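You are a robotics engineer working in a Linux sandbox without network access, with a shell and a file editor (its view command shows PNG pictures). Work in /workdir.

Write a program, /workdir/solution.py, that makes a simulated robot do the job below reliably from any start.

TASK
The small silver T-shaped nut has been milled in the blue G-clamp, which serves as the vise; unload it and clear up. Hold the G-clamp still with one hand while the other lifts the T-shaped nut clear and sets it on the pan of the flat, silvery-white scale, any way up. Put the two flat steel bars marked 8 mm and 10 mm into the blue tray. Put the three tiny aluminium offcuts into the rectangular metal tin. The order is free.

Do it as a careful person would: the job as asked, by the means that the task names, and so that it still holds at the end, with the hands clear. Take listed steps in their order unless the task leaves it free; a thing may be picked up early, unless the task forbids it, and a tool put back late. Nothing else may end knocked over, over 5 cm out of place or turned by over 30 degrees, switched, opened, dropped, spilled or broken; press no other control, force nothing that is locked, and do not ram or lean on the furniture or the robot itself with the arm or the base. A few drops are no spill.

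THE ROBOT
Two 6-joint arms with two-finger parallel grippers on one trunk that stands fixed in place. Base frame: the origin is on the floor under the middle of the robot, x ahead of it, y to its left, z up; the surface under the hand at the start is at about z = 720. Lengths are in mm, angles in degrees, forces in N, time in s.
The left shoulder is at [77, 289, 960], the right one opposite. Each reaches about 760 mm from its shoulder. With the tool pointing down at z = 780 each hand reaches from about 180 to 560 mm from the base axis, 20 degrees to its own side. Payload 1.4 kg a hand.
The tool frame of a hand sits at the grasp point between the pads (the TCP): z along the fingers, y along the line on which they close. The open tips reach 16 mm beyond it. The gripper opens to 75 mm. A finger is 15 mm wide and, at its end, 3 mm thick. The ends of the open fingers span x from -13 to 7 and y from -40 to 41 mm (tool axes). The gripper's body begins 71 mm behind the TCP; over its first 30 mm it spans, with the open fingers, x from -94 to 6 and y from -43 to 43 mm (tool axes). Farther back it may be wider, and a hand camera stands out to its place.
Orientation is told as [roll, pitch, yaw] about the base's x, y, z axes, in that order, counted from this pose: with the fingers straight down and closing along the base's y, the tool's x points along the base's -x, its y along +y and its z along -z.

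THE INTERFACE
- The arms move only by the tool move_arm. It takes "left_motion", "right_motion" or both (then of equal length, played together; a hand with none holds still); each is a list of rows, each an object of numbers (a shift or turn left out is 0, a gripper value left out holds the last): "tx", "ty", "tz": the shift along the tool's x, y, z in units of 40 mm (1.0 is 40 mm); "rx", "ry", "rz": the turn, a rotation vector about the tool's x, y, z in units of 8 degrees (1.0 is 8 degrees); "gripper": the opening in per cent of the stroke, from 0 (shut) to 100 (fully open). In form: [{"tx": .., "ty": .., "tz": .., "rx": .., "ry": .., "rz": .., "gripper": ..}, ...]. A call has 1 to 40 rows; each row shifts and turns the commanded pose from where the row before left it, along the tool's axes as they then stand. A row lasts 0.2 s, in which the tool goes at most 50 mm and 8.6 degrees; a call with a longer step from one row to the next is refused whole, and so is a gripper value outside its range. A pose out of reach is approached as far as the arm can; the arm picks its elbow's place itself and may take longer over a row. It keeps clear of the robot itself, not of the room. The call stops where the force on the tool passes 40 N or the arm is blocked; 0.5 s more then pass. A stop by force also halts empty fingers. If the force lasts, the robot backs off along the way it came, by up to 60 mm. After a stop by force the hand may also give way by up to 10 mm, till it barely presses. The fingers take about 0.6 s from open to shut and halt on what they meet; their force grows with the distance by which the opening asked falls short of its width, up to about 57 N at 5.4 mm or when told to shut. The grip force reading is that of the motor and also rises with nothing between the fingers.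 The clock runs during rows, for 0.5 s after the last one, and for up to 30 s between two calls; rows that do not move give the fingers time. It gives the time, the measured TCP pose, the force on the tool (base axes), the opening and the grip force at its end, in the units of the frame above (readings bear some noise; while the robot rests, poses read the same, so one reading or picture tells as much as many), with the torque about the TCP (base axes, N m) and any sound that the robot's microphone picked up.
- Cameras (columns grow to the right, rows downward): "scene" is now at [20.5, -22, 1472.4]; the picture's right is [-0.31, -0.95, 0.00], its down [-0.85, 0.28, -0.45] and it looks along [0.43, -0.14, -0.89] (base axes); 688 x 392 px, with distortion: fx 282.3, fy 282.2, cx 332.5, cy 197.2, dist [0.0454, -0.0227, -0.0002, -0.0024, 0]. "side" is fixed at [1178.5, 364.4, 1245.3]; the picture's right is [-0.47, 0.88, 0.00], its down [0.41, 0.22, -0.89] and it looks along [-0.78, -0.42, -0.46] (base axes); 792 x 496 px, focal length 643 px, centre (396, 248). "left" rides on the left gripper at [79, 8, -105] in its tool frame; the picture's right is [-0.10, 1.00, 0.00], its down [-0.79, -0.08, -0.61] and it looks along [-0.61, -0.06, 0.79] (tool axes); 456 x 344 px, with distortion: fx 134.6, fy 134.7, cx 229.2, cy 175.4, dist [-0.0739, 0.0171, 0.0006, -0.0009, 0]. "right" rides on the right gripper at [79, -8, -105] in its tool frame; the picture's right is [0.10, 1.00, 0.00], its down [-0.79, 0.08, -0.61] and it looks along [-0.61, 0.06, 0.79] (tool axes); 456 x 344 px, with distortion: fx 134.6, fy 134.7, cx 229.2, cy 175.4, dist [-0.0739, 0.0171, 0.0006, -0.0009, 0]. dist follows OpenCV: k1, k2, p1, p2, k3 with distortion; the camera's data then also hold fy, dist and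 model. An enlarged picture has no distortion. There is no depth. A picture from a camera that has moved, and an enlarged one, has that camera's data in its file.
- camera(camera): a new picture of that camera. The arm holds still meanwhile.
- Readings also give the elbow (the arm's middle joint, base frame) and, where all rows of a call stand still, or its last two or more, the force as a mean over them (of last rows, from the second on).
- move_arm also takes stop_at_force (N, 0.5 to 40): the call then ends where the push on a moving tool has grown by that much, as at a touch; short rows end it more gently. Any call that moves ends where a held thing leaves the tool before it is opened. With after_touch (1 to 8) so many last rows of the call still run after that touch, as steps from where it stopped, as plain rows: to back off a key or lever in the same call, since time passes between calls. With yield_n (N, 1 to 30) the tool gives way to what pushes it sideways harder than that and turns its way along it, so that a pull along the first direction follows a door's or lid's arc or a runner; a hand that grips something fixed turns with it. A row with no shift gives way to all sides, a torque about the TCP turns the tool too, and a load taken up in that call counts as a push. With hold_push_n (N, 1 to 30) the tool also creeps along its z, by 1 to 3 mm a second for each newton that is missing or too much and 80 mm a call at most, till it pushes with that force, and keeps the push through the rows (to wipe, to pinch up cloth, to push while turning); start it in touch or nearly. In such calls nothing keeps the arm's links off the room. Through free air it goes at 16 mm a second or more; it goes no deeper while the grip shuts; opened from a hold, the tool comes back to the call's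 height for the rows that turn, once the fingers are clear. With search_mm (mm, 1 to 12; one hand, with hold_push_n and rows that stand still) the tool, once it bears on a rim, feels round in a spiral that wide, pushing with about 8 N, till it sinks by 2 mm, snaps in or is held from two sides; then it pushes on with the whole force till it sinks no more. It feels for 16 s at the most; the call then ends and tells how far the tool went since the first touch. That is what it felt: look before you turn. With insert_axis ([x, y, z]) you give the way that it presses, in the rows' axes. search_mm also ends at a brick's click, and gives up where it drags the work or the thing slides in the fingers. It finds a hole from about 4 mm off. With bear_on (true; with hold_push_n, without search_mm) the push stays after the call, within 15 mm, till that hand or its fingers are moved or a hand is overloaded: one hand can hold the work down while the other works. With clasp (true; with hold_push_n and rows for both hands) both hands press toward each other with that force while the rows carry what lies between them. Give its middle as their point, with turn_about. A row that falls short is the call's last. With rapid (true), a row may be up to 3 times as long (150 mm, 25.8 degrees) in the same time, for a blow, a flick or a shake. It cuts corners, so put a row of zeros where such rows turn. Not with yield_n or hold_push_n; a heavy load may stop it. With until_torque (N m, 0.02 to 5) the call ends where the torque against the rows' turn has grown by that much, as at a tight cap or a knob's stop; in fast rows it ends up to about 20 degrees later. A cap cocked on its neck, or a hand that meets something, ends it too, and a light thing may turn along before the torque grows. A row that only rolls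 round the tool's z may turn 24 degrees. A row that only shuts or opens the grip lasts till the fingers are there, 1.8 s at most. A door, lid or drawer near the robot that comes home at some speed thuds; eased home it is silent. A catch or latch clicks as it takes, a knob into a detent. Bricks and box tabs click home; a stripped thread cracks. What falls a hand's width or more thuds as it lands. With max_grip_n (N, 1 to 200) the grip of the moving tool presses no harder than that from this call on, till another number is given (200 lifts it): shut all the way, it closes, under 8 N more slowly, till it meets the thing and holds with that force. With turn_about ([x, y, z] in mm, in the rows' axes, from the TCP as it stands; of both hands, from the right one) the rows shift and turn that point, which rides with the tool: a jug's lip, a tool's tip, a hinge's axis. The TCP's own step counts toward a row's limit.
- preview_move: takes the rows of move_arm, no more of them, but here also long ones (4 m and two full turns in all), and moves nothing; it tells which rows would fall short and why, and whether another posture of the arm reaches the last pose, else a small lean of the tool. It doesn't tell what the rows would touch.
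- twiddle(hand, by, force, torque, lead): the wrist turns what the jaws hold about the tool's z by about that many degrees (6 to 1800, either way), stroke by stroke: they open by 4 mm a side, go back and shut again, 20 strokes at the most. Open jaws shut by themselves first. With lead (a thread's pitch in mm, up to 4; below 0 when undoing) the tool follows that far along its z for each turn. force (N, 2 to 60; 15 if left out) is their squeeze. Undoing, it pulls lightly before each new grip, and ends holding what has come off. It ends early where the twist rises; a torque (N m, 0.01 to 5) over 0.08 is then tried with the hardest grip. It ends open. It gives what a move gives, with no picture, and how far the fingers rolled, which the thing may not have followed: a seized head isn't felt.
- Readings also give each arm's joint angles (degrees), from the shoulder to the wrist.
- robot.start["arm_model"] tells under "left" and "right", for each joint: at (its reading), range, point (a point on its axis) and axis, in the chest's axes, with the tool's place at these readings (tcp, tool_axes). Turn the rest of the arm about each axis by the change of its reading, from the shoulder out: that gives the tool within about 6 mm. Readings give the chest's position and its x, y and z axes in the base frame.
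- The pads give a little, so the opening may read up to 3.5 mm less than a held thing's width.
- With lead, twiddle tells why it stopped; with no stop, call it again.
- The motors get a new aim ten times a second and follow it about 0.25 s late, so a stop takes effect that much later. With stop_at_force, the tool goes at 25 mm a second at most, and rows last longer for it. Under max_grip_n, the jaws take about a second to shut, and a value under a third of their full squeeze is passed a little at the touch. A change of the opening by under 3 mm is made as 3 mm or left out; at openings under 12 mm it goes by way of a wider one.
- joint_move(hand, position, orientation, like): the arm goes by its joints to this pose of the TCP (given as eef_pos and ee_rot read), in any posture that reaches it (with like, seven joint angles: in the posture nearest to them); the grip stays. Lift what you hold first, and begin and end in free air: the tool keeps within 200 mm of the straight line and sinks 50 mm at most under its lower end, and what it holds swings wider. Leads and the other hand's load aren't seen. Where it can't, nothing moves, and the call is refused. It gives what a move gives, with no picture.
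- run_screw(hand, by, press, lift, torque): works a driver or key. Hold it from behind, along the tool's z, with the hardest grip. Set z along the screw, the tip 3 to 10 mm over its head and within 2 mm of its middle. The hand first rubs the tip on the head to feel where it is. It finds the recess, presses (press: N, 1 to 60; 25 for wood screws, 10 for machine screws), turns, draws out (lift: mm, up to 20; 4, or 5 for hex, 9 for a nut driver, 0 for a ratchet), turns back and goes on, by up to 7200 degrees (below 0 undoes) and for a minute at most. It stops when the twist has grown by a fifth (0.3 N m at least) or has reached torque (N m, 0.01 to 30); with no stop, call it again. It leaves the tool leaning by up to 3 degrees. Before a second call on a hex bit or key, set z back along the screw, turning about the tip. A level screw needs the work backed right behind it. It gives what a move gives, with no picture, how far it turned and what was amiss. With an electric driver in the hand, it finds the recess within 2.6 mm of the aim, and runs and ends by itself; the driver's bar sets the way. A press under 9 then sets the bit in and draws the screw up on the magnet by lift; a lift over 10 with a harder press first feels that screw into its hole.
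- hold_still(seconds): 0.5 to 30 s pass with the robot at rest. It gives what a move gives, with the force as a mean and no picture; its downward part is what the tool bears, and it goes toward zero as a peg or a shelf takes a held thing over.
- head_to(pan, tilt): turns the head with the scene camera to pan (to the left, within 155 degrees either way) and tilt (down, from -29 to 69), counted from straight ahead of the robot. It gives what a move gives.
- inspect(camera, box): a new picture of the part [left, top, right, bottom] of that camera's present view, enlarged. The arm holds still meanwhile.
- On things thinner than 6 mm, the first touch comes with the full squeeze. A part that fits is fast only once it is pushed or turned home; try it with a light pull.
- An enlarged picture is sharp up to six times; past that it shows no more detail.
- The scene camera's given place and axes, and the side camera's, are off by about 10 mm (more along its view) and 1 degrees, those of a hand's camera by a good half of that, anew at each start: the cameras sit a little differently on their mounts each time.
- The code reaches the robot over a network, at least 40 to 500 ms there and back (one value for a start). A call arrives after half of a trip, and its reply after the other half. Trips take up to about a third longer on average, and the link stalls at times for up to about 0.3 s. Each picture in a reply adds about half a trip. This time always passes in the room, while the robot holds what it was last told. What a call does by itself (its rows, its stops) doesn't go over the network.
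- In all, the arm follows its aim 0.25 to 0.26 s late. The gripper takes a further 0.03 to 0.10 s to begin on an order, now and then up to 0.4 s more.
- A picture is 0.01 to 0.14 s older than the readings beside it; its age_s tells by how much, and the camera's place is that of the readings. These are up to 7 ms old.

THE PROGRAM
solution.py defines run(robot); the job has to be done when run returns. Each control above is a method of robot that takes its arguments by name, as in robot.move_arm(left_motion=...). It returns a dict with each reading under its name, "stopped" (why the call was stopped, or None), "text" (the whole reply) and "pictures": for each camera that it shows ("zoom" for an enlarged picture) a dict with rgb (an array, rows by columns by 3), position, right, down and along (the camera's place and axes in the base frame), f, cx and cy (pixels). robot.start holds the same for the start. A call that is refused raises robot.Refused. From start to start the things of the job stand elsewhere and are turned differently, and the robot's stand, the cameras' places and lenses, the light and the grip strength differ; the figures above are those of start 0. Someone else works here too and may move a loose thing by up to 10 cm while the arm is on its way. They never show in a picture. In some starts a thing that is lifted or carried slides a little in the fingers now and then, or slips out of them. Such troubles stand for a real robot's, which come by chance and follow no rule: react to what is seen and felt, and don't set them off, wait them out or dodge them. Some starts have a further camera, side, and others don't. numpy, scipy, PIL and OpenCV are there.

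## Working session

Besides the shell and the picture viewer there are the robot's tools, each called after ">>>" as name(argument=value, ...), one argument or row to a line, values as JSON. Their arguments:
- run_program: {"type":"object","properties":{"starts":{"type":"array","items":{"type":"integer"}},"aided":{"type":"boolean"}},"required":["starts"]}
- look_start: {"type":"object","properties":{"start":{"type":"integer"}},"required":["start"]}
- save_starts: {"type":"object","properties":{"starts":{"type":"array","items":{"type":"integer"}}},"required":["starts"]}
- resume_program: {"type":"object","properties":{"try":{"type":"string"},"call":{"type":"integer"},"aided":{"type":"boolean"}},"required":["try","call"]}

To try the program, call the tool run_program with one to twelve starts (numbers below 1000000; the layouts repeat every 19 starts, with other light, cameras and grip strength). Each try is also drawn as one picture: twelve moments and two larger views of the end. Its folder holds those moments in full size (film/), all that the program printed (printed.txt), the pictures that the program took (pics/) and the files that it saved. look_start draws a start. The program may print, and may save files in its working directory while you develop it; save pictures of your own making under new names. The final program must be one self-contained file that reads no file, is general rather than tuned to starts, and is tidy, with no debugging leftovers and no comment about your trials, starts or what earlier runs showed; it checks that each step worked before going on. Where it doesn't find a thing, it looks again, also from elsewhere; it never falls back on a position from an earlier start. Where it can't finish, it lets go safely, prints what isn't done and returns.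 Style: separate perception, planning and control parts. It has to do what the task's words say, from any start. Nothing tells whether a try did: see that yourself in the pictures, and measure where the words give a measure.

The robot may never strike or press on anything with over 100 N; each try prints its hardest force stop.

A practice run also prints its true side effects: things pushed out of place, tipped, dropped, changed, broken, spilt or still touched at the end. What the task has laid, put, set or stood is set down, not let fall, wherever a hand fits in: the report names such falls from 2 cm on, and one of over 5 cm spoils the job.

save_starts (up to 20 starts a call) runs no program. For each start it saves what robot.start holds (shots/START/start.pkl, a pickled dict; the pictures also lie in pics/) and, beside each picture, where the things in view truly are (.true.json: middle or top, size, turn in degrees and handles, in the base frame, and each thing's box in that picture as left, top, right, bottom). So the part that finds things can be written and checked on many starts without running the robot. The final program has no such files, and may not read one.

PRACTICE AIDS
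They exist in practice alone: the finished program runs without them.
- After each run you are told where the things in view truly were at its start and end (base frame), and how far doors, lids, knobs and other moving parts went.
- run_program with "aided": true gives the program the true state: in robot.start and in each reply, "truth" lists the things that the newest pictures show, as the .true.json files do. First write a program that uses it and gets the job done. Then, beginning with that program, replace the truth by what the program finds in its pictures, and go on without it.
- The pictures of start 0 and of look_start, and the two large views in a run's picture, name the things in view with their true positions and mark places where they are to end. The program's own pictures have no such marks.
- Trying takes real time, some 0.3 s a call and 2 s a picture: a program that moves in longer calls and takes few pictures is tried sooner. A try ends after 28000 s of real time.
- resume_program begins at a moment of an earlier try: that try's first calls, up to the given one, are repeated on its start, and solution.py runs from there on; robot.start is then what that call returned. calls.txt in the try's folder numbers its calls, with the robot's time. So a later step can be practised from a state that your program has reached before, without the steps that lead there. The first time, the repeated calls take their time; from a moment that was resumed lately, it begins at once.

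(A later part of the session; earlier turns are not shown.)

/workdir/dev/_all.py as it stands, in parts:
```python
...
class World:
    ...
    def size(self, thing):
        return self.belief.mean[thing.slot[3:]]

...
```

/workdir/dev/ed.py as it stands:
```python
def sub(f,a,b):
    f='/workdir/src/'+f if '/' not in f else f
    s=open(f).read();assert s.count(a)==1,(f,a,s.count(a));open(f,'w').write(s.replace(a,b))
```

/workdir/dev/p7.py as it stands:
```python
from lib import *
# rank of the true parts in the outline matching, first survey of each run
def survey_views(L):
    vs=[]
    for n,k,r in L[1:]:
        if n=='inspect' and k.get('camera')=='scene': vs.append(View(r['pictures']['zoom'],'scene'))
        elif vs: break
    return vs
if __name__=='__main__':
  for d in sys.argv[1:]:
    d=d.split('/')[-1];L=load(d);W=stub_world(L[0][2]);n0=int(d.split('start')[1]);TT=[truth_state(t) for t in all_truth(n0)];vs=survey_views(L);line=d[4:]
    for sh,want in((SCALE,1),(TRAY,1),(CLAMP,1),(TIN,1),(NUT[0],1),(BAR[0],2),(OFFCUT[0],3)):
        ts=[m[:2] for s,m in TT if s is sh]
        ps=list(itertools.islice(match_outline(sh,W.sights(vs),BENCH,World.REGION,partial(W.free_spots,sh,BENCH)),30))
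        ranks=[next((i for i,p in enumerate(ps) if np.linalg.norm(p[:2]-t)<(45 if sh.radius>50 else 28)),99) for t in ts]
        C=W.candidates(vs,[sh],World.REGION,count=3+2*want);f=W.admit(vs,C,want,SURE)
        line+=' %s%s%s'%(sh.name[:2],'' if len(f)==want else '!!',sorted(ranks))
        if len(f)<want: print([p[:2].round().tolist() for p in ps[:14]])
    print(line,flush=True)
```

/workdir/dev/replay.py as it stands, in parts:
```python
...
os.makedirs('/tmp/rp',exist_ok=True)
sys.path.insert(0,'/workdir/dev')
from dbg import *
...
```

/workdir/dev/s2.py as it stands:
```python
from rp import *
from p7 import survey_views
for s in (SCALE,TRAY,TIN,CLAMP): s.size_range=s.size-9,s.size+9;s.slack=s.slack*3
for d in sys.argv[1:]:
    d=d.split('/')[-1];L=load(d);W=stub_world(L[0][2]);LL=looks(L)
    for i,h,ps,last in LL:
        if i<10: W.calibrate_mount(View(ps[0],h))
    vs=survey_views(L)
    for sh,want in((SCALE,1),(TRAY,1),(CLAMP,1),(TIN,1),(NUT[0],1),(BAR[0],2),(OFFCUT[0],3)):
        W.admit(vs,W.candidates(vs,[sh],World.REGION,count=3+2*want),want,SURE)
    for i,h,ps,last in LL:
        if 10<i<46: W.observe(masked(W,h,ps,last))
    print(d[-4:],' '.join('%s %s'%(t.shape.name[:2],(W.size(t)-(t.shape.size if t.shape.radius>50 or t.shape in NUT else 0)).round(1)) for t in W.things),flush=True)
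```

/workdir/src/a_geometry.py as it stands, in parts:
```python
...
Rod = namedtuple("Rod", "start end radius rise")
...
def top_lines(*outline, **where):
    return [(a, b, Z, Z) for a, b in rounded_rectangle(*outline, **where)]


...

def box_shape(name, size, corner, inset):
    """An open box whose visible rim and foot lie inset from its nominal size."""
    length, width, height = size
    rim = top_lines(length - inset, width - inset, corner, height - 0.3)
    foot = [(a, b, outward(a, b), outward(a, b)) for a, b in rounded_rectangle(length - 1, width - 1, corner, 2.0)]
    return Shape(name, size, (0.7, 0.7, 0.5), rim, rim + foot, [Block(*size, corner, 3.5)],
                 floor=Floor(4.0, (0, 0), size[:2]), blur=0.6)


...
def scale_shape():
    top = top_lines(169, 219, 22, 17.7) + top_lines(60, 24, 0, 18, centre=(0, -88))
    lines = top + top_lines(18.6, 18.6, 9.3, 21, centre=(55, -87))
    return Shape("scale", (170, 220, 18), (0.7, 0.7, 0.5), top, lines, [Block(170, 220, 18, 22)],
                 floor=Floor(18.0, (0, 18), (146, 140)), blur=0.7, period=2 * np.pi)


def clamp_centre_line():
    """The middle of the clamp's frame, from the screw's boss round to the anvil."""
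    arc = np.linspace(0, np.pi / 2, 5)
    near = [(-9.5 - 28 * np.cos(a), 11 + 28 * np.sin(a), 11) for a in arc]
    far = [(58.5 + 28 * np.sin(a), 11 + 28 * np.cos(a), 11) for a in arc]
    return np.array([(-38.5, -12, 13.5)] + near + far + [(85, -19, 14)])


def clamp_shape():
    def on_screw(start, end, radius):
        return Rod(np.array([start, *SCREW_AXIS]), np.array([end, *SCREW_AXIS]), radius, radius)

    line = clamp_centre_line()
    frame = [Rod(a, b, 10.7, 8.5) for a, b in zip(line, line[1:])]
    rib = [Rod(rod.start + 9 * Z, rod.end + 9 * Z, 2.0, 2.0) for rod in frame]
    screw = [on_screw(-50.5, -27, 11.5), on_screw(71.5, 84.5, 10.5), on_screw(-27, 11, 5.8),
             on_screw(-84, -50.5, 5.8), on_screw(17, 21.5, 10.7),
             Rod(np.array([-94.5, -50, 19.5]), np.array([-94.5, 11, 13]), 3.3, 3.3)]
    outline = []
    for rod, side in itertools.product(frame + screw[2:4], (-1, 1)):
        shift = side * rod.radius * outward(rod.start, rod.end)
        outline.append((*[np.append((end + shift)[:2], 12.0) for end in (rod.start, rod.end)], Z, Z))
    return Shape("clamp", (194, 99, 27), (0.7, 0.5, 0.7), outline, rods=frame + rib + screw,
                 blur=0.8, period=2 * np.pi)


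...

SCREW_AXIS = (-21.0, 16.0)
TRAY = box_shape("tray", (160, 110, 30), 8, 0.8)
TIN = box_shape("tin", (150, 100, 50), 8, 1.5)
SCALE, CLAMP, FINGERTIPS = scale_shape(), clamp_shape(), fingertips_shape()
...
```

```bash
cd /workdir; cat src/g_job.py
```

```text
class Hand:
    """An arm together with its error model: it moves to true poses, grips and takes pictures."""

    def __init__(self, arm, world, planner):
        self.arm, self.planner = arm, planner
        self.name, self.model = arm.hand, world.models[arm.hand]
        self.other, self.grasp, self.gripped_at, self.parked = None, None, None, False

    def tool(self):
        return self.model.tool(self.arm.reading)

    def travel(self, goal, opening=None):
        self.parked = False
        route = self.planner.route(self.name, self.tool(), goal, opening or self.arm.opening)
        self.arm.follow(self.model.reading(route), opening=opening, rest=2)

    def step(self, goal, stride=12.0):
        self.arm.follow([self.model.reading(goal)], stride)

    def rise(self):
        tool = self.tool()
        height = BENCH + TRAVEL_HEIGHT - lowest(tool, self.arm.opening)
        if height > 5:
            self.step(raised(tool, height), 15)

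    def withdraw(self):
        """Let go and park; the other hand first backs off if it is in the way."""
        if not self.parked:
            self.release()
            self.other.give_way()
            self.travel(self.model.tool(self.arm.kinematics.parking))
            self.arm.settle_parked()
            self.parked = True

    def give_way(self):
        if not self.parked:
            stop = self.planner.retreat(self.name, self.tool(), self.arm.opening, self.other.tool(), self.other.arm.opening)
            if stop is not None:
                if not self.carries():
                    self.release()
                self.travel(stop)

    def descend(self, goal, heights, leeway):
        """Sink to each height above a pose in turn, correcting for how the arm trails."""
        trim = np.zeros(3)
        for index, height in enumerate([*heights, heights[-1], heights[-1]]):
            self.step(pose(trim) @ raised(goal, height), 12 if height > 0 else 3)
            lack = (raised(goal, height) - self.tool())[:3, 3]
            trim += 0.4 * np.clip(lack, -3, 3)
            if lack[2] < -leeway - 8 or (index >= len(heights) - 1 and (height > 0 or lack[2] > -2)):
                break
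        if -lack[2] > leeway:
            raise Trouble(f"the {self.name} hand met something on its way down")

    def pinch(self, grasp):
        """Shut the fingers and make sure that something of about the right width is between them."""
        self.grasp, self.gripped_at = grasp, self.tool()
        self.arm.grip(0, LIGHT_GRIP if grasp.thing.shape is CLAMP else FULL_GRIP)
        if not min(grasp.width - 6, 10) < self.arm.opening < min(grasp.width + 9, grasp.opening - 4):
            self.release()
            raise Trouble(f"the {self.name} hand missed the {grasp.thing.shape.name}")
        self.grasp = grasp._replace(width=self.arm.opening)

    def carries(self):
        return self.grasp is not None and self.grasp.thing.shape is not CLAMP and self.arm.opening > 6

    def lower(self, goal):
        """Set the carried part down; one that has slid in the fingers may touch a little early."""
        self.descend(goal, [45, 18, 7, 0], 14)
        if not self.carries():
            raise Trouble(f"the {self.grasp.thing.shape.name} slipped")
        self.release()

    def put_back(self):
        self.travel(raised(self.gripped_at, TRAVEL_HEIGHT))
        self.lower(self.gripped_at)

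    def put_down(self):
        tool = self.tool()
        self.lower(raised(tool, self.gripped_at[2, 3] - tool[2, 3]))

    def release(self):
        if self.grasp:
            opening, self.grasp = max(self.arm.opening, self.grasp.width) + 2 * RELEASE_SPARE + 2, None
            self.arm.grip(opening)

    def look(self, point, zooms):
        """Take pictures round a point, with both hands and what they carry masked out."""
        camera = inverse(self.tool() @ self.model.eye())
        views = [self.arm.picture(apply(camera, point), zoom) for zoom in zooms]
        for view in views:
            view.block([apply(camera, hull) for hand in (self, self.other) for hull in hand.hulls()])
        return views

    def hulls(self):
        pieces = Gripper.hulls(self.arm.opening)
        if self.carries():
            load = self.planner.load(self.grasp)
            pieces.append(load.mean(0) + 1.25 * (load - load.mean(0)))
        return [] if self.parked else [apply(self.tool(), piece) for piece in pieces]


# ======================================================================================
# The job
# ======================================================================================

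class Scout:
    """Looks round with the head's and the hands' cameras to keep the world up to date."""

    PANS = (0, 9, -9)
    # Turn, lean and distance of the hand for looks at one place from different sides.
    ANGLES = ((0.0, 0.1, 220), (0.7, 0.4, 270), (-0.7, 0.25, 320))
    CLOSE_ANGLES = ((-0.5, 0.3, 190), (0.5, 0.3, 190))
    GRID = cuboid((330, 500, 670), np.arange(-600, 601, 240), (BENCH,))

    def __init__(self, robot, hands, world, planner):
        self.head, self.hands, self.world, self.planner = Head(robot), hands, world, planner
        self.roots = np.array([hand.arm.kinematics.root for hand in hands.values()])
        self.pans = itertools.cycle(self.PANS)
        self.leads, self.measured, self.calibrated = {}, set(), set()

    def survey(self, wanted):
        """Build the world anew from the head's pictures, and note doubtful sightings as leads."""
        for hand in self.hands.values():
            self.measure_fingertips(hand)
            hand.withdraw()
        views = self.head.pictures(next(self.pans), self.roots)
        self.world.forget()
        for shape, count in wanted.items():
            candidates = self.world.candidates(views, [shape], World.REGION, count=3 + 2 * count) if count else []
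            self.world.admit(views, candidates, count, SURE)
            self.leads[shape.name] = [np.append(trial.place[:2], BENCH) for trial in candidates if trial.likeness > FAINT
                                      and self.world.free_spots(shape, BENCH, trial.place[None, :2])]
        self.world.map_clutter(views)

    def measure_fingertips(self, hand):
        if hand.name not in self.measured:
            if hand.arm.opening < Gripper.STROKE - 1:
                hand.arm.grip(Gripper.STROKE)
            if self.world.calibrate_mount(hand.arm.picture(apply(inverse(hand.arm.mount), 10 * Z), 3.0)):
                self.measured.add(hand.name)

    def calibrate(self):
        """Learn each arm's errors by looking at the large parts from three postures."""
        large = [self.world.frame(thing)[:3, 3] for thing in self.world.things if thing.shape.radius > 50]
        if len(large) < 2:
            raise Trouble("too little was found on the bench")
        for hand in reversed(self.hands.values()):
            if hand.name not in self.calibrated:
                hand.other.withdraw()
                arm = hand.arm.kinematics
                first, second = sorted(large, key=lambda point: np.linalg.norm(point - arm.root))[:2]
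                for point, turn, lean in (((first + second) / 2, 0, 0.1), (first, -0.9, 0.3), (np.mean(large, 0), 0.5, 0.7)):
                    hand.travel(self.planner.viewpoint(hand.name, point, turn * arm.side, lean, 280, 0.3))
                    self.measure_fingertips(hand)
                    self.world.observe(hand.look(point, [1.6, 2.6]))
                self.calibrated.add(hand.name)

    def confirm(self, hand, thing, point, zooms):
        """Correct the world with a close look, and make sure that a part and its neighbours have not moved."""
        views = hand.look(point, zooms)
        fit = self.world.observe(views)
        for seen, support in fit.support.items():
            if support < 0.33 and fit.extent[seen] > 10 and seen in self.world.things:
                if seen is thing or (seen.level == BENCH and self.world.shows_elsewhere(views, seen)):
                    raise Trouble(f"the {seen.shape.name} is not where it was")

    def look_for(self, hand, shapes, point, reach, least, angles):
        """Look at a place from one side after another until a part is found there."""
        for angle in angles:
            thing = self.world.find_near(self.visit(hand, point, angle), shapes, point, reach, least)
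            if thing and (thing.shape.radius > 50 or self.verify(thing, least, hand)):
                return thing
        return None

    def visit(self, hand, point, angle):
        hand.other.withdraw()
        hand.travel(self.planner.viewpoint(hand.name, point, *angle))
        views = hand.look(point, [1.6, 3.0])
        self.world.observe(views)
        return views

    def nearest_hand(self, point):
        return self.hands[HANDS[np.linalg.norm((self.roots - point)[:, :2], axis=1).argmin()]]

    def verify(self, thing, least, hand=None):
        """Keep a small part in the world only if it looks right from close by and from another side too."""
        point = self.world.frame(thing)[:3, 3]
        for angle in self.CLOSE_ANGLES:
            views = self.visit(hand or self.nearest_hand(point), point, angle)
            if self.world.likeness(views, thing, self.world.belief.mean) > least:
                return True
        self.world.things.remove(thing)
        return False

    def search(self, shapes, last_seen=None):
        """Look for a part where it was last, where the head saw something like it, in the holders and then all over."""
        holders = [self.world.frame(holder)[:3, 3] for holder in self.world.holders()]
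        visits = [(last_seen, self.ANGLES)] * (last_seen is not None)
        visits += [(point, self.ANGLES[:1]) for point in self.leads[shapes[0].name][:3] + holders + list(self.GRID)]
        for point, angles in visits:
            hand = self.nearest_hand(point)
            if np.linalg.norm((hand.arm.kinematics.root - point)[:2]) < 730:
                thing = self.look_for(hand, shapes, point, 140, LIKELY, angles)
                if thing:
                    return thing
        print(f"No {shapes[0].name} was found.")
        return None


class Job:
    """Puts the parts away one by one, and starts again from a fresh survey after any trouble."""

    ROUNDS = 14

    def __init__(self, robot):
        reply = robot.hold_still(seconds=0.5)
        arms = {name: Arm(robot, name, reply) for name in HANDS}
        self.world = World(arms)
        self.planner = Planner(self.world)
        self.hands = {name: Hand(arm, self.world, self.planner) for name, arm in arms.items()}
        for name, hand in self.hands.items():
            hand.other = self.hands[other_hand(name)]
        self.scout = Scout(robot, self.hands, self.world, self.planner)
        self.setbacks = (Trouble, robot.Refused, ValueError, IndexError)
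        self.stowed = {goal: [] for goal in GOALS}
        self.last_seen, self.failures = {}, Counter()

    def run(self):
        for _ in range(self.ROUNDS):
            self.attempt(self.work)
            self.make_safe()
            if not any(self.lacking(goal) and self.failures[goal] < 7 for goal in GOALS):
                break
        for goal in GOALS:
            name, holder = goal.shapes[0].name, goal.holder.name
            print(f"NOT DONE: {self.lacking(goal)} x {name} to the {holder}." if self.lacking(goal)
                  else f"Done: {goal.count} x {name} to the {holder}.")

    def attempt(self, action, *arguments):
        try:
            action(*arguments)
            return True
        except self.setbacks as trouble:
            print(f"Setback: {trouble}.")
            return False

    def lacking(self, goal):
        return goal.count - len(self.stowed[goal])

    def make_safe(self):
        """Put back what is carried, let go of everything, and bring both hands clear."""
        for hand in self.hands.values():
            for action in (hand.put_back, hand.put_down):
                if hand.carries():
                    self.attempt(action)
        highest_first = sorted(self.hands.values(), key=lambda hand: -hand.tool()[2, 3])
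        for _ in range(3):
            if all([self.attempt(hand.withdraw) for hand in highest_first]):
                break

    def work(self):
        wanted = dict.fromkeys((SCALE, TRAY, CLAMP, TIN), 1)
        self.scout.survey(wanted | {goal.shapes[0]: self.lacking(goal) for goal in GOALS[::-1]})
        self.scout.calibrate()
        for shape in wanted:
            if not self.world.all(shape):
                self.scout.search([shape])
        for goal in GOALS:
            self.restock(goal)
        for goal in sorted(GOALS, key=lambda goal: self.failures[goal] // 3):
            while self.lacking(goal) and self.failures[goal] < 7:
                self.failures[goal] += 1
                if not self.put_one_away(goal):
                    self.failures[goal] += 2
                    break
                self.failures[goal] -= 1

    def restock(self, goal):
        """Enter the parts that have been put away at their places in the holder."""
        self.world.things = [thing for thing in self.world.things if not thing.stowed or thing.shape not in goal.shapes]
        for holder, (shape, local) in itertools.product(self.world.all(goal.holder), self.stowed[goal]):
            self.world.stow(shape, holder, local)

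    def put_one_away(self, goal):
        holder = self.world.first(goal.holder)
        loose = [thing for thing in self.world.all(goal.shapes[0]) if not thing.stowed]
        if self.failures[goal] > 2:
            loose = [thing for thing in loose if self.scout.verify(thing, LIKELY)]
        if holder and not loose:
            loose = list(filter(None, [self.scout.search(goal.shapes, self.last_seen.get(goal))]))
        for thing in loose if holder else []:
            if self.world.lies_in(thing, holder):
                self.note_stowed(thing, holder, goal)
                return True
            plan = self.plan(thing, holder, goal)
            if plan:
                self.carry_out(plan, goal)
                return True
            print(f"No way was found to take the {thing.shape.name} to the {holder.shape.name}.")
        return False

    def plan(self, thing, holder, goal):
        """The nut is moved while the clamp is held, unless it is out of the clamp already."""
        if thing.shape not in NUT:
            return self.planner.plan(thing, holder, goal)
        clamp = self.world.first(CLAMP)
        plan = clamp and self.planner.plan_with_hold(thing, holder, goal, clamp)
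        if clamp and not plan and clamp.outside(self.world.belief.mean, self.world.frame(thing)[:3, 3]) > 0:
            return self.planner.plan(thing, holder, goal)
        return plan

    def carry_out(self, plan, goal):
        hand, thing = self.hands[plan.grasp.hand], plan.grasp.thing
        helper = hand.other
        if plan.hold:
            hand.withdraw()
            self.take(helper, plan.hold)
            self.world.belief.loosen(plan.hold.thing.slot[:3], [3, 3, 0.05])
            self.world.belief.loosen(thing.slot[:3], [1.5, 1.5, 0.03])
        else:
            helper.withdraw()
        try:
            self.take(hand, plan.grasp)
            self.world.things.remove(thing)
            hand.rise()
            if plan.hold and self.planner.arm_gap(helper.name, helper.tool()[None], plan.hold.opening,
                                                  self.planner.onward(plan), plan.grasp.opening).min() < 12:
                helper.withdraw()
            holder = self.deliver(hand, plan.drop, goal)
            self.check_stowed(hand, plan.grasp, holder, goal)
        finally:
            self.last_seen[goal] = np.append(apply(hand.tool(), 12 * Z)[:2], BENCH)
        del self.last_seen[goal]
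        if plan.hold:
            helper.withdraw()

    def take(self, hand, grasp):
        """Come down on a part with two looks on the way, and grip it."""
        thing, tool = grasp.thing, partial(self.planner.tool, grasp)
        point = apply(tool(), 12 * Z)
        hand.travel(self.planner.standoff(hand.name, tool(), thing), grasp.opening)
        self.scout.confirm(hand, thing, point, [1.7, 3.4])
        hand.descend(tool(), [16 + (CLAMP if thing.shape in NUT else thing.shape).size[2]], 15)
        self.scout.confirm(hand, thing, point, [2.2])
        hand.descend(tool(), [16, 7, 0], 7)
        hand.pinch(grasp)

    def deliver(self, hand, drop, goal):
        """Carry a part to its holder and set it down; after trouble, find the holder again and plan anew."""
        holder = drop.thing
        for _ in range(3):
            if drop.cost < BARRED and self.attempt(self.set_down, hand, drop):
                return holder
            if not hand.carries():
                raise Trouble(f"the {goal.shapes[0].name} was lost on the way")
            hand.rise()
            holder = self.find_again(hand, holder, goal)
            drop = self.planner.drop(hand.grasp, holder, goal)
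        raise Trouble(f"the {goal.shapes[0].name} could not be set down")

    def set_down(self, hand, drop):
        tool = partial(self.planner.tool, drop)
        hand.travel(raised(tool(), TRAVEL_HEIGHT))
        self.scout.confirm(hand, drop.thing, apply(tool(), self.planner.load(hand.grasp).mean(0)), [1.5])
        hand.lower(tool())

    def find_again(self, hand, holder, goal):
        self.world.things.remove(holder)
        self.restock(goal)
        holder = self.scout.look_for(hand, [holder.shape], self.world.frame(holder)[:3, 3], 130, LIKELY, Scout.ANGLES[::-1])
        if not holder:
            raise Trouble(f"the {goal.holder.name} is not to be seen")
        self.restock(goal)
        return holder

    def check_stowed(self, hand, grasp, holder, goal):
        """Draw back from a part that has been set down, and see that it lies in its holder."""
        frame = hand.tool() @ inverse(grasp.held)
        expected = self.world.stow(grasp.thing.shape, holder, inverse(self.world.frame(holder)) @ frame)
        standoff = self.planner.standoff(hand.name, hand.tool(), expected)
        self.world.things.remove(expected)
        hand.step(standoff, 15)
        views = hand.look(frame[:3, 3], [1.7, 3.4])
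        self.world.observe(views)
        trial = self.world.try_thing(views, expected.shape, place_of(frame), expected.level)
        thing = next(iter(self.world.admit(views, [trial], 1, 0.4)), None)
        thing = thing or self.scout.look_for(hand, goal.shapes, frame[:3, 3], 35, 0.4, Scout.ANGLES[:2])
        if not thing or not self.world.lies_in(thing, holder):
            raise Trouble(f"the {expected.shape.name} was not seen in the {holder.shape.name}")
        self.note_stowed(thing, holder, goal)

    def note_stowed(self, thing, holder, goal):
        thing.stowed = True
        self.stowed[goal].append((thing.shape, inverse(self.world.frame(holder)) @ self.world.frame(thing)))


def run(robot):
    Job(robot).run()
```

```bash
cd /workdir; cat dev/ed.py; cat > /tmp/e1.py <<'EOF'
import sys; sys.path.insert(0,'/workdir/dev')
from ed import sub
f='src/a_geometry.py'
sub(f,'top = top_lines(169, 219, 22, 17.7) + top_lines(60, 24, 0, 18, centre=(0, -88))','top = top_lines(170, 220, 22, 16) + top_lines(60, 24, 0, 17, centre=(0, -88))')
sub(f,'top_lines(18.6, 18.6, 9.3, 21, centre=(55, -87))','top_lines(18.6, 18.6, 9.3, 20, centre=(55, -87))')
sub(f,'''def box_shape(name, size, corner, inset):
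    """An open box whose visible rim and foot lie inset from its nominal size."""
    length, width, height = size
    rim = top_lines(length - inset, width - inset, corner, height - 0.3)''','''def box_shape(name, size, corner, inset, dip):
    """An open box whose visible rim lies a little inside and below its nominal size."""
    length, width, height = size
    rim = top_lines(length - inset, width - inset, corner, height - dip)''')
sub(f,'TRAY = box_shape("tray", (160, 110, 30), 8, 0.8)','TRAY = box_shape("tray", (160, 110, 30), 8, 0.2, 1.5)')
sub(f,'TIN = box_shape("tin", (150, 100, 50), 8, 1.5)','TIN = box_shape("tin", (150, 100, 50), 8, 1.3, 0.3)')
sub(f,'11 + 28 * np.sin(a), 11) for a in arc]','11 + 28 * np.sin(a), 10) for a in arc]')
sub(f,'11 + 28 * np.cos(a), 11) for a in arc]','11 + 28 * np.cos(a), 10) for a in arc]')
sub(f,'frame = [Rod(a, b, 10.7, 8.5)','frame = [Rod(a, b, 10.7, 8)')
sub(f,'rib = [Rod(rod.start + 9 * Z, rod.end + 9 * Z, 2.0, 2.0)','rib = [Rod(rod.start + 8.3 * Z, rod.end + 8.3 * Z, 2.0, 2.0)')
EOF
python3 /tmp/e1.py; ls -d runs/02[01]_*; time python3 dev/s2.py runs/021_start20{15,17,18,19,20,45} runs/020_start20{14,16,23}
```

```text
def sub(f,a,b):
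    f='/workdir/src/'+f if '/' not in f else f
    s=open(f).read();assert s.count(a)==1,(f,a,s.count(a));open(f,'w').write(s.replace(a,b))
runs/020_start2014
runs/020_start2016
runs/020_start2023
runs/020_start2026
runs/020_start2029
runs/020_start2032
runs/021_start2015
runs/021_start2017
runs/021_start2018
runs/021_start2019
runs/021_start2020
runs/021_start2045
2015 sc [ 0.4  0.2 -0.9] tr [0.3 0.6 0.4] cl [ 0.2  0.8 -0.8] ti [ 1.5 -1.2 -1.6] nu [-0.1  0.1 -0.2] ba [69.7 35.1  9.9] ba [69.9 35.1  8.3] of [21.5 19.3 11.9] of [22.7 19.7 12.1] of [25.2 17.3 11.7]
2017 sc [ 0.3 -1.5 -0.8] tr [0.8 0.3 0.2] cl [ 0.2  0.6 -1. ] ti [ 1.6  1.4 -1.3] nu [-0.1 -0.1 -0.2] ba [69.8 34.2  7.8] ba [69.9 35.2  9.8] of [22.2 19.7 11.9] of [21.9 19.7 12. ] of [25.3 18.6 11.8]
2018 sc [ 0.2 -1.5 -1.6] tr [-0.4 -2.1  0.4] cl [ 0.8  0.7 -2.3] ti [-0.2 -0.5 -1.3] nu [-0.1 -0.  -0.2] ba [69.8 34.7  8. ] ba [69.6 34.6 10. ] of [22.7 19.4 11.8] of [25.4 17.5 11.6] of [21.2 19.5 11.9]
2019 sc [-0.1 -1.1 -2.2] tr [-0.3  0.7 -0.1] cl [-0.8  0.4 -3.1] ti [-0.3  1.   0.3] nu [-0.3 -0.2 -0. ] ba [69.7 34.7  7.6] ba [69.8 34.9  9. ] of [22.1 19.4 11.8] of [24.9 18.1 11.9] of [22.5 19.4 12. ]
2020 sc [ 0.7  0.6 -0.6] tr [0.7 0.8 0.3] cl [ 0.8  1.1 -1.1] ti [-0.4 -1.1 -1.3] nu [-0.1 -0.1 -0. ] ba [69.8 34.6  9.9] ba [70.1 35.3  8.8] of [21.9 19.2 11.7] of [25.4 17.4 12. ] of [22.6 19.4 11.9]
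2045 sc [ 2.7 -1.1  1.5] tr [ 0.5 -1.5  0.7] cl [ 0.8  1.4 -0.9] ti [ 0.3  0.7 -0.8] nu [-0.1 -0.1 -0.1] ba [69.9 34.8  9.8] ba [70.1 35.   7.7] of [22.6 19.8 11.7] of [21.3 19.3 11.9] of [25.6 17.8 11.9]
2014 sc [-0.3  0.6 -0.7] tr [0.6 0.1 0.4] cl [ 0.5  0.7 -1. ] ti [-0.5 -0.4 -0.7] nu [-0.1 -0.1 -0. ] ba [70.  34.5  9.8] ba [70.1 34.7  8.2] of [22.3 19.6 12. ] of [25.2 17.5 11.9] of [22.2 19.  11.9]
2016 sc [ 0.1  1.3 -2.8] tr [0.3 0.5 0.5] cl [-0.1  0.7 -1.1] ti [1.5 0.3 1. ] nu [-0.3 -0.1 -0.1] ba [69.8 34.6 10. ] ba [69.8 34.8  7.6] of [22.4 19.5 11.9] of [19.6 21.2 12. ] of [25.1 17.4 12. ]
2023 sc [ 0.4 -0.7 -0.1] tr [1.2 0.2 0.3] cl [ 0.8  1.4 -1.1] ti [ 0.7 -0.1 -1.4] nu [-0.2  0.1  0.1] ba [69.9 35.1  9.8] ba [69.8 34.8  7.8] of [21.7 19.1 11.6] of [22.7 19.3 12. ] of [25.7 17.4 11.7]
real	2m6.772s
user	2m58.814s
sys	0m4.330s
```

```bash
cd /workdir; cat > /tmp/e1.py <<'EOF'
import sys; sys.path.insert(0,'/workdir/dev')
from ed import sub
f='src/a_geometry.py'
sub(f,'top = top_lines(170, 220, 22, 16) + top_lines(60, 24, 0, 17, centre=(0, -88))','top = top_lines(170, 220, 22, 15.4) + top_lines(60, 24, 0, 16.5, centre=(0, -88))')
sub(f,'top_lines(18.6, 18.6, 9.3, 20, centre=(55, -87))','top_lines(18.6, 18.6, 9.3, 19.5, centre=(55, -87))')
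sub(f,'TIN = box_shape("tin", (150, 100, 50), 8, 1.3, 0.3)','TIN = box_shape("tin", (150, 100, 50), 8, 1.1, 0.9)')
sub(f,'TRAY = box_shape("tray", (160, 110, 30), 8, 0.2, 1.5)','TRAY = box_shape("tray", (160, 110, 30), 8, 0.0, 1.3)')
sub(f,'SCREW_AXIS = (-21.0, 16.0)','SCREW_AXIS = (-21.0, 15.3)')
EOF
python3 /tmp/e1.py; python3 dev/s2.py runs/021_start20{15,17,18,19,20} | cut -c1-130; cat dev/dbg.py
```

```text
2015 sc [ 0.4  0.3 -0.3] tr [0.1 0.4 0.2] cl [-0.   0.7 -0.4] ti [ 1.1 -1.5 -1. ] nu [-0.1  0.1 -0.2] ba [69.8 35.2  9.9] ba [70. 
2017 sc [-0.1  0.8 -1. ] tr [0.7 0.2 0.2] cl [ 0.5  0.9 -0.7] ti [-1.3 -2.3  3.2] nu [-0.1 -0.  -0.1] ba [69.9 34.4  7.7] ba [70.3
2018 sc [ 0.7 -1.  -0.8] tr [ 0.2  0.1 -0.1] cl [ 0.8  1.1 -1.9] ti [-0.3 -0.5 -0.7] nu [-0.1 -0.1 -0.1] ba [69.8 34.8  7.7] ba [6
2019 sc [ 0.   1.1 -2.7] tr [-0.3  0.1 -0. ] cl [-1.   0.4 -0.8] ti [-0.2  0.9  1.4] nu [-0.3 -0.1 -0.1] ba [69.8 34.6  7.6] of [2
2020 sc [ 0.4  3.5 -0.9] tr [0.5 0.6 0.1] cl [ 0.6  1.1 -0.8] ti [-3.2 -1.2 -0.8] nu [-0.1 -0.1  0. ] ba [70.  34.5 10.1] ba [70.1
"""Development wrapper: logs calls, draws overlays, compares with truth."""
from lib import *
import lib, traceback, builtins
G=lib.__dict__
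S=dict(t=0,truth={},n=0,job=None)
def log(*a):
    with open('dbg.txt','a') as f: builtins.print('[%d %.0fs]'%(S['n'],S['t']),*a,file=f)
def slim(r):
    r=dict(r)
    if r.get('pictures'): r['pictures']={c:dict(p,rgb=cv2.imencode('.png',p['rgb'])[1] if 0 else None) for c,p in r['pictures'].items()}
    return r
class Rec2:
    def __init__(s,robot):
        s.r=robot;s.start=robot.start;s.Refused=robot.Refused;s.log=[('start',{},robot.start)];s.note(robot.start)
    def note(s,r):
        S['t']=r.get('time_s',S['t']);S['last']=r
        if r.get('truth'):
            T=r['truth'];S['truth']=T
    def __getattr__(s,n):
        def f(**k):
            try: r=getattr(s.r,n)(**k)
            except s.Refused as e:
                log('REFUSED',n,e);raise
            S['n']+=1;s.note(r);s.log.append((n,k,slim(r)))
            if r.get('stopped'): log('STOPPED',n,r['stopped'])
            for line in r['text'].split('\n'):
                if any(w in line.lower() for w in ('sound','heard','microphone','left the','fell','short')): log('TEXT',n,line[:200])
            return r
        return f
def truths():
    T=S['truth'];out=[]
    if isinstance(T,dict): T=[t for v in T.values() for t in (v if isinstance(v,list) else [v])]
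    for t in T:
        if isinstance(t,dict) and t.get('name') in SH and 'centre' in t: out.append(t)
    return out
def err(W,th):
    f=W.frame(th);c=[t for t in truths() if SH[t['name']].name==th.shape.name]
    if not c: return ''
    t=min(c,key=lambda t:np.linalg.norm(np.array(t['centre'][:2])-f[:2,3]));_,m=truth_state(t);d=W.belief.mean[th.slot]-m
    if np.hypot(*d[:2])>120: return ''
    per=np.pi/2 if th.shape in OFFCUT else th.shape.period
    return '(%.1f %.1f %.0f°)'%(d[0],d[1],degrees((d[2]+per/2)%per-per/2))
def wrapm(cls,name,before=None,after=None):
    old=getattr(cls,name)
    def new(s,*a,**k):
        if before: before(s,*a,**k)
        r=old(s,*a,**k)
        if after: after(s,r,*a,**k)
        return r
    setattr(cls,name,new)
def ob(W,fit,views,*a,**k):
    cv2.imwrite('ob_%03d.jpg'%S['n'],mont([overlay(v,W.things,W.belief.mean,W.locate,1.5) if W.things else v.rgb for v in views],3),[1,85])
    log('observe',views[0].camera,' '.join('%s %.2f/%d%s'%(t.shape.name,fit.support[t],fit.extent[t],err(W,t)) for t in fit.support if fit.extent[t]>3))
wrapm(World,'observe',after=ob)
def rest(t):
    return ''.join('#%d'%g.index(t.shape) for g in (OFFCUT,NUT) if t.shape in g and g.index(t.shape))+('' if t.level==BENCH else '@%d'%(t.level-BENCH))
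def ad(W,r,views,cands,wanted,least):
    if cands: log('admit',views[0].camera,cands[0].thing.shape.name,'want',wanted,'cands',' '.join('%.2f%s'%(c.likeness,rest(c.thing)) for c in cands[:wanted+3]),'->',' '.join('%s%s%s'%(W.belief.mean[t.slot[:2]].round(),rest(t),err(W,t)) for t in r))
    if views[0].camera!='scene': cv2.imwrite('ad_%03d.jpg'%S['n'],mont([overlay(v,W.things,W.belief.mean,W.locate,1.5) if W.things else v.rgb for v in views],3),[1,85])
wrapm(World,'admit',after=ad)
wrapm(World,'calibrate_mount',after=lambda W,r,v:log('tips',v.camera,r))
wrapm(World,'shows_elsewhere',after=lambda W,r,v,t:log('elsewhere',t.shape.name,r))
wrapm(Hand,'withdraw',before=lambda H:H.parked or log(' park',H.name))
wrapm(Planner,'retreat',after=lambda P,r,h,*a:r is None or log('GIVE WAY',h,r[:3,3].round()))
wrapm(Scout,'verify',after=lambda S_,r,t,*a:log('verify',t.shape.name,r))
def gr(A,r,o,*a,**k): log('grip',A.hand,'%.0f -> %.1f'%(o,A.opening),'force',S['last'].get(A.hand+'_grasp_force'))
wrapm(Arm,'grip',after=gr)
def st(H,r,goal,*a,**k):
    T=H.tool();log('  step',H.name,'to',goal[:3,3].round(1),'err',(T[:3,3]-goal[:3,3]).round(1),'ang %.1f'%degrees(apart(T,goal)[1]),'open %.1f'%H.arm.opening)
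wrapm(Hand,'step',after=st)
def tv(H,r,goal,*a,**k):
    T=H.tool();log(' travel',H.name,'to',goal[:3,3].round(1),'err',(T[:3,3]-goal[:3,3]).round(1),'open %.1f'%H.arm.opening)
wrapm(Hand,'travel',after=tv)
def desc(W,g):
    T=W.frame(g.thing)@g.local;K=W.models[g.hand].kinematics;y=g.local[:3,1];sk=degrees(wrap(4*np.arctan2(y[1],y[0]))/4)
    return '%s %s c%.1f l%d r%d s%d m%d o%d w%d'%(g.thing.shape.name,g.hand,g.cost,degrees(g.lean),degrees(g.roll),sk,degrees(K.margin(T)),g.opening,g.width)
wrapm(Job,'take',before=lambda J,h,g,*a,**k:log('TAKE',desc(J.world,g)))
wrapm(Job,'set_down',before=lambda J,h,d,*a,**k:log('SET',d.thing.shape.name,'c%.1f'%d.cost,(d.local@inverse(h.grasp.held))[:3,3].round()))
def att(J,action,*a):
    try:
        action(*a);return True
    except J.setbacks as e:
        pr('Setback: %s.'%e)
        if not isinstance(e,Trouble): log(traceback.format_exc())
        return False
Job.attempt=att
def pr(*a): log('PRINT',*a);builtins.print(*a)
G['print']=pr
def main(robot,keep=True):
    R=Rec2(robot);t0=time.time()
    try: G['run'](R)
    except BaseException:
        log(traceback.format_exc());builtins.print(traceback.format_exc()[-900:])
    import resource;log('END cpu %.0f real %.0f mem %d'%(time.process_time(),time.time()-t0,resource.getrusage(0).ru_maxrss/1000))
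    if keep: pickle.dump(R.log,open('log.pkl','wb'))
def probe(H,grasp):
    if grasp.thing.shape is CLAMP: return
    A=H.arm;goal=H.planner.tool(grasp);f0=S['last'][H.name+'_wrist_force'][2];c0=A.command;out=[]
    for k in range(1,9):
        A.send(A.rows_to(raised(A.command,-1.5))+[{'tz':0.0}]);f=S['last'][H.name+'_wrist_force'][2]
        out.append('%.1f/%.0f'%(lowest(H.tool(),A.opening)-grasp.thing.level,f-f0))
        if f-f0>7: break
    log('PROBE',grasp.thing.shape.name,H.name,'lean %d'%degrees(grasp.lean),goal[:2,3].round(),' '.join(out))
    H.step(raised(goal,6));H.descend(goal,[0],7)
if os.path.exists('/workdir/dev/PROBE'): wrapm(Hand,'pinch',before=probe)
```

>>> run_program(
  starts=[2026,2064,2039,2042,2051,2021],
  aided=true,
)

```text
start 2026: the program ran to its end; ended at 405 s after 218 calls; force stops 0; side effects: none; picture: runs/022_start2026/film.png
truly, at the start (base frame, mm): g clamp middle [527.0, 251.0, 733.0], turned 45.0 degrees; t-slot nut middle [573.0, 279.0, 729.0], turned -45.0 degrees; parts scale pan top [733.0, -12.0, 738.0], turned 45.0 degrees; steel parallel middle [401.0, 124.0, 725.0], turned -67.0 degrees; hardware tray middle [580.0, 71.0, 735.0], turned 45.0 degrees; steel parallel middle [689.0, 146.0, 724.0], turned -132.0 degrees; aluminium offcut middle [556.0, 573.0, 726.0], turned -54.0 degrees; offcut tin middle [245.0, 517.0, 745.0], turned 35.0 degrees; aluminium offcut middle [293.0, 343.0, 726.0], turned -80.0 degrees; aluminium offcut middle [275.0, 298.0, 726.0], turned -65.0 degrees; ball-nose milling tool middle [475.0, 692.0, 750.0], turned 53.0 degrees
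truly, at the end (base frame, mm): g clamp middle [527.0, 251.0, 733.0], turned 45.0 degrees; t-slot nut middle [684.0, -7.0, 747.0], turned 50.0 degrees; parts scale pan top [733.0, -12.0, 738.0], turned 45.0 degrees; steel parallel middle [558.0, 51.0, 729.0], turned -135.0 degrees; hardware tray middle [580.0, 71.0, 735.0], turned 45.0 degrees; steel parallel middle [612.0, 97.0, 728.0], turned 150.0 degrees; aluminium offcut middle [245.0, 524.0, 730.0], turned -7.0 degrees; offcut tin middle [244.0, 520.0, 745.0], turned 35.0 degrees; aluminium offcut middle [217.0, 497.0, 730.0], turned 13.0 degrees; aluminium offcut middle [278.0, 546.0, 730.0], turned 35.0 degrees; aluminium test block middle [148.0, 884.0, 740.0], turned -40.0 degrees
truly, parts that move: parts scale tare button slides from 0 (shut) to 2 (open) mm: -0 at the start, -0 to -0 on the way, -0 at the end
Setback: the bar is not where it was.
Done: 3 x offcut to the tin.
Done: 2 x bar to the tray.
Done: 1 x nut to the scale.

start 2064: the program ran to its end; ended at 397 s after 215 calls; force stops 0; side effects: none; picture: runs/022_start2064/film.png
truly, at the start (base frame, mm): g clamp middle [527.0, 251.0, 733.0], turned 45.0 degrees; t-slot nut middle [573.0, 279.0, 729.0], turned -45.0 degrees; parts scale pan top [733.0, -12.0, 738.0], turned 45.0 degrees; steel parallel middle [401.0, 124.0, 725.0], turned -67.0 degrees; hardware tray middle [580.0, 71.0, 735.0], turned 45.0 degrees; steel parallel middle [689.0, 146.0, 724.0], turned -132.0 degrees; aluminium offcut middle [556.0, 573.0, 726.0], turned -54.0 degrees; offcut tin middle [245.0, 517.0, 745.0], turned 35.0 degrees; aluminium offcut middle [293.0, 343.0, 726.0], turned -80.0 degrees; aluminium offcut middle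 [275.0, 298.0, 726.0], turned -65.0 degrees
truly, at the end (base frame, mm): g clamp middle [527.0, 251.0, 733.0], turned 45.0 degrees; t-slot nut middle [674.0, -12.0, 747.0], turned 54.0 degrees; parts scale pan top [733.0, -12.0, 738.0], turned 45.0 degrees; steel parallel middle [599.0, 93.0, 729.0], turned -24.0 degrees; hardware tray middle [580.0, 71.0, 735.0], turned 45.0 degrees; steel parallel middle [562.0, 40.0, 728.0], turned 141.0 degrees; aluminium offcut middle [240.0, 513.0, 730.0], turned -8.0 degrees; offcut tin middle [245.0, 517.0, 745.0], turned 35.0 degrees; aluminium offcut middle [206.0, 495.0, 730.0], turned 15.0 degrees; aluminium offcut middle [278.0, 541.0, 730.0], turned 36.0 degrees; aluminium test block middle [148.0, 884.0, 740.0], turned -40.0 degrees
truly, parts that move: parts scale tare button slides from 0 (shut) to 2 (open) mm: -0 at the start, -0 to -0 on the way, -0 at the end
Setback: the bar is not where it was.
Done: 3 x offcut to the tin.
Done: 2 x bar to the tray.
Done: 1 x nut to the scale.

start 2039: the program ran to its end; ended at 390 s after 185 calls; force stops 0; side effects: none; picture: runs/022_start2039/film.png
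truly, at the start (base frame, mm): g clamp middle [550.0, -240.0, 733.0], turned 0.0 degrees; t-slot nut middle [602.0, -253.0, 729.0], turned -90.0 degrees; parts scale pan top [510.0, -572.0, 738.0], turned 0.0 degrees; steel parallel middle [377.0, -211.0, 725.0], turned -58.0 degrees; hardware tray middle [430.0, -392.0, 735.0], turned 13.0 degrees; steel parallel middle [609.0, -418.0, 724.0], turned 13.0 degrees; aluminium offcut middle [725.0, 91.0, 726.0], turned -153.0 degrees; offcut tin middle [415.0, 126.0, 745.0], turned -141.0 degrees; aluminium offcut middle [558.0, 20.0, 726.0], turned -69.0 degrees; aluminium offcut middle [453.0, -25.0, 726.0], turned -172.0 degrees
truly, at the end (base frame, mm): g clamp middle [550.0, -240.0, 733.0], turned -2.0 degrees; t-slot nut middle [507.0, -570.0, 747.0], turned -120.0 degrees; parts scale pan top [510.0, -572.0, 738.0], turned 0.0 degrees; steel parallel middle [400.0, -402.0, 729.0], turned 131.0 degrees; hardware tray middle [430.0, -392.0, 735.0], turned 13.0 degrees; steel parallel middle [463.0, -381.0, 728.0], turned -44.0 degrees; aluminium offcut middle [388.0, 92.0, 730.0], turned 117.0 degrees; offcut tin middle [415.0, 126.0, 745.0], turned -141.0 degrees; aluminium offcut middle [419.0, 129.0, 730.0], turned -130.0 degrees; aluminium offcut middle [445.0, 152.0, 730.0], turned 127.0 degrees
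truly, parts that move: parts scale tare button slides from 0 (shut) to 2 (open) mm: -0 at the start, -0 to -0 on the way, -0 at the end
Done: 3 x offcut to the tin.
Done: 2 x bar to the tray.
Done: 1 x nut to the scale.

start 2042: the program ran to its end; ended at 461 s after 230 calls; force stops 0; side effects: none; picture: runs/022_start2042/film.png
truly, at the start (base frame, mm): g clamp middle [550.0, 30.0, 733.0], turned 0.0 degrees; t-slot nut middle [602.0, 17.0, 729.0], turned -90.0 degrees; parts scale pan top [510.0, -302.0, 738.0], turned 0.0 degrees; steel parallel middle [432.0, 117.0, 725.0], turned -179.0 degrees; hardware tray middle [455.0, -111.0, 735.0], turned -168.0 degrees; steel parallel middle [612.0, -150.0, 724.0], turned -89.0 degrees; aluminium offcut middle [614.0, 298.0, 726.0], turned -151.0 degrees; offcut tin middle [502.0, 363.0, 745.0], turned 89.0 degrees; aluminium offcut middle [492.0, 242.0, 726.0], turned -164.0 degrees; aluminium offcut middle [396.0, 169.0, 726.0], turned -55.0 degrees; parts scale middle [510.0, -320.0, 729.0], turned 0.0 degrees
truly, at the end (base frame, mm): g clamp middle [549.0, 30.0, 733.0], turned 0.0 degrees; t-slot nut middle [512.0, -302.0, 747.0], turned -96.0 degrees; parts scale pan top [510.0, -302.0, 738.0], turned 0.0 degrees; steel parallel middle [424.0, -120.0, 729.0], turned 121.0 degrees; hardware tray middle [455.0, -111.0, 735.0], turned -168.0 degrees; steel parallel middle [488.0, -101.0, 728.0], turned -106.0 degrees; aluminium offcut middle [502.0, 403.0, 730.0], turned -103.0 degrees; offcut tin middle [506.0, 363.0, 745.0], turned 89.0 degrees; aluminium offcut middle [506.0, 363.0, 730.0], turned -83.0 degrees; aluminium offcut middle [509.0, 326.0, 730.0], turned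 80.0 degrees
truly, parts that move: parts scale tare button slides from 0 (shut) to 2 (open) mm: -0 at the start, -0 to -0 on the way, -0 at the end
Setback: the nut is not where it was.
Done: 3 x offcut to the tin.
Done: 2 x bar to the tray.
Done: 1 x nut to the scale.

start 2051: the program ran to its end; ended at 335 s after 184 calls; force stops 0; side effects: none; picture: runs/022_start2051/film.png
truly, at the start (base frame, mm): g clamp middle [450.0, -100.0, 733.0], turned 0.0 degrees; t-slot nut middle [502.0, -113.0, 729.0], turned -90.0 degrees; parts scale pan top [410.0, -432.0, 738.0], turned 0.0 degrees; steel parallel middle [338.0, 16.0, 725.0], turned -145.0 degrees; hardware tray middle [339.0, -246.0, 735.0], turned 92.0 degrees; steel parallel middle [466.0, -234.0, 724.0], turned 73.0 degrees; aluminium offcut middle [637.0, 129.0, 726.0], turned 12.0 degrees; offcut tin middle [339.0, 256.0, 745.0], turned -155.0 degrees; aluminium offcut middle [463.0, 12.0, 726.0], turned 73.0 degrees; aluminium offcut middle [509.0, 96.0, 726.0], turned 24.0 degrees; spanner middle [610.0, -200.0, 725.0], turned -78.0 degrees; parts scale middle [410.0, -450.0, 729.0], turned 0.0 degrees
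truly, at the end (base frame, mm): g clamp middle [449.0, -100.0, 733.0], turned 0.0 degrees; t-slot nut middle [414.0, -435.0, 747.0], turned -119.0 degrees; parts scale pan top [410.0, -432.0, 738.0], turned 0.0 degrees; steel parallel middle [335.0, -214.0, 729.0], turned -177.0 degrees; hardware tray middle [339.0, -246.0, 735.0], turned 92.0 degrees; steel parallel middle [341.0, -283.0, 728.0], turned 1.0 degrees; aluminium offcut middle [380.0, 273.0, 730.0], turned 18.0 degrees; offcut tin middle [339.0, 256.0, 745.0], turned -155.0 degrees; aluminium offcut middle [338.0, 255.0, 730.0], turned 61.0 degrees; aluminium offcut middle [304.0, 239.0, 730.0], turned 25.0 degrees; parts scale middle [410.0, -450.0, 729.0], turned 0.0 degrees
truly, parts that move: parts scale tare button slides from 0 (shut) to 2 (open) mm: -0 at the start, -0 to -0 on the way, -0 at the end
Done: 3 x offcut to the tin.
Done: 2 x bar to the tray.
Done: 1 x nut to the scale.

start 2021: the program ran to its end; ended at 339 s after 184 calls; force stops 0; side effects: none; picture: runs/022_start2021/film.png
truly, at the start (base frame, mm): g clamp middle [500.0, -101.0, 733.0], turned 0.0 degrees; t-slot nut middle [552.0, -114.0, 729.0], turned -90.0 degrees; parts scale pan top [460.0, -433.0, 738.0], turned 0.0 degrees; steel parallel middle [363.0, 14.0, 725.0], turned -124.0 degrees; hardware tray middle [385.0, -235.0, 735.0], turned -12.0 degrees; steel parallel middle [544.0, -285.0, 724.0], turned -65.0 degrees; aluminium offcut middle [658.0, 323.0, 726.0], turned -179.0 degrees; offcut tin middle [524.0, 288.0, 745.0], turned 130.0 degrees; aluminium offcut middle [568.0, -1.0, 726.0], turned 83.0 degrees; aluminium offcut middle [489.0, 120.0, 726.0], turned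 168.0 degrees; parts scale middle [460.0, -451.0, 729.0], turned 0.0 degrees; spanner middle [660.0, -201.0, 725.0], turned -78.0 degrees; parts scale tare button middle [515.0, -537.0, 739.0], slid to -0.0 (shut 0.0, open 2.0)
truly, at the end (base frame, mm): g clamp middle [500.0, -101.0, 733.0], turned 0.0 degrees; t-slot nut middle [465.0, -431.0, 747.0], turned -109.0 degrees; parts scale pan top [460.0, -433.0, 738.0], turned 0.0 degrees; steel parallel middle [353.0, -228.0, 729.0], turned -136.0 degrees; hardware tray middle [385.0, -235.0, 735.0], turned -12.0 degrees; steel parallel middle [414.0, -246.0, 728.0], turned 51.0 degrees; aluminium offcut middle [551.0, 259.0, 730.0], turned 146.0 degrees; offcut tin middle [527.0, 289.0, 745.0], turned 131.0 degrees; aluminium offcut middle [530.0, 292.0, 730.0], turned 93.0 degrees; aluminium offcut middle [501.0, 320.0, 730.0], turned -130.0 degrees
truly, parts that move: parts scale tare button slides from 0 (shut) to 2 (open) mm: -0 at the start, -0 to -0 on the way, -0 at the end
Done: 3 x offcut to the tin.
Done: 2 x bar to the tray.
Done: 1 x nut to the scale.
```

```bash
cd /workdir; for s in 2026 2064 2042; do echo == $s; grep -n -B6 -A1 "Setback" runs/022_start$s/dbg.txt | cut -c1-260; done; grep -h "TAKE\|SET" runs/022_start2026/dbg.txt; grep -h END runs/022*/dbg.txt
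```

```text
== 2026
115-[131 220s]  travel right to [  72.2 -539.5  994.1] err [-0.3  1.7 -0. ] open 50.4
116-[132 221s] TAKE bar left c11.4 l46 r-2 s-19 m12 o68 w34
117-[133 229s]  travel left to [673.4 146.7 811.4] err [ 2.4 -1.8  1.1] open 68.9
118-[135 229s] observe left scale 0.90/29(-6.4 9.3 1°) tray 1.00/61(-5.9 7.6 0°) bar 0.82/164(-5.9 7.3 0°)
119-[136 232s]   step left to [673.4 146.7 764.4] err [-1.6 -0.4 -2. ] ang 0.1 open 68.9
120-[137 232s] observe left tray 1.00/31(-5.9 7.5 0°) bar 0.15/27(-5.9 7.3 0°)
121:[137 232s] PRINT Setback: the bar is not where it was.
122-[137 232s]  park left
== 2064
92-[107 177s]  travel left to [ 42.1 550.  996. ] err [ 0.3 -1.9  3.4] open 32.9
93-[108 178s] TAKE bar right c2.6 l27 r0 s8 m16 o61 w34
94-[110 188s]  travel right to [394.8 117.9 811.3] err [ 0.4 -1.2 -0.1] open 61.1
95-[112 188s] observe right clamp 0.74/181(-10.8 6.3 0°) tin 0.79/30(-12.4 6.9 0°) bar 0.85/201(-11.7 5.1 -0°)
96-[113 191s]   step right to [394.6 118.1 764.3] err [ 0.2 -1.7 -0.9] ang 0.3 open 61.1
97-[114 191s] observe right clamp 0.68/61(-10.9 6.0 0°) tin 0.92/30(-12.5 6.7 0°) bar 0.12/101(9.1 -60.1 -0°) offcut 0.22/4(-11.7 6.2 -1°)
98:[114 191s] PRINT Setback: the bar is not where it was.
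99-[114 191s]  park right
== 2042
147-[161 319s] grip left 0 -> 22.4 force 11.1
148-[161 319s] TAKE nut right c5.8 l35 r10 s5 m10 o47 w22
149-[163 329s]  travel right to [609.   16.9 815.1] err [ 0.7 -0.4  1.2] open 47.4
150-[165 329s] observe right clamp 0.84/265(11.7 2.4 0°) nut 0.80/199(10.8 3.1 1°)
151-[166 332s]   step right to [609.   17.2 786.1] err [-0.1 -1.3 -0.4] ang 0.3 open 47.4
152-[167 332s] observe right clamp 0.82/139(11.8 2.5 0°) nut 0.06/105(20.8 55.2 -2°)
153:[167 332s] PRINT Setback: the nut is not where it was.
154-[167 332s]  park right
[46 70s] TAKE offcut left c0.1 l24 r0 s0 m26 o46 w22
[56 86s] SET tin c0.1 [1. 2. 5.]
[66 100s] TAKE offcut left c0.1 l19 r0 s0 m15 o44 w21
[76 120s] SET tin c0.1 [41.  1.  6.]
[86 134s] TAKE offcut left c0.0 l19 r0 s0 m18 o41 w17
[96 151s] SET tin c0.4 [-38.  -3.   6.]
[108 173s] TAKE bar right c2.6 l34 r0 s7 m21 o60 w34
[119 194s] SET tray c0.1 [-31.   2.   5.]
[132 221s] TAKE bar left c11.4 l46 r-2 s-19 m12 o68 w34
[159 244s] TAKE bar left c11.7 l46 r-3 s-17 m12 o64 w34
[169 274s] SET tray c1.9 [39.  1.  7.]
[181 326s] TAKE clamp right c7.9 l51 r-7 s0 m33 o32 w11
[191 347s] TAKE nut left c9.2 l16 r3 s22 m0 o53 w21
[201 366s] SET scale c7.5 [-31.  54.  27.]
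[184 339s] END cpu 50 real 641 mem 563
[218 405s] END cpu 76 real 790 mem 535
[185 390s] END cpu 55 real 742 mem 564
[230 461s] END cpu 92 real 915 mem 599
[184 335s] END cpu 54 real 620 mem 537
[215 397s] END cpu 82 real 800 mem 547
```

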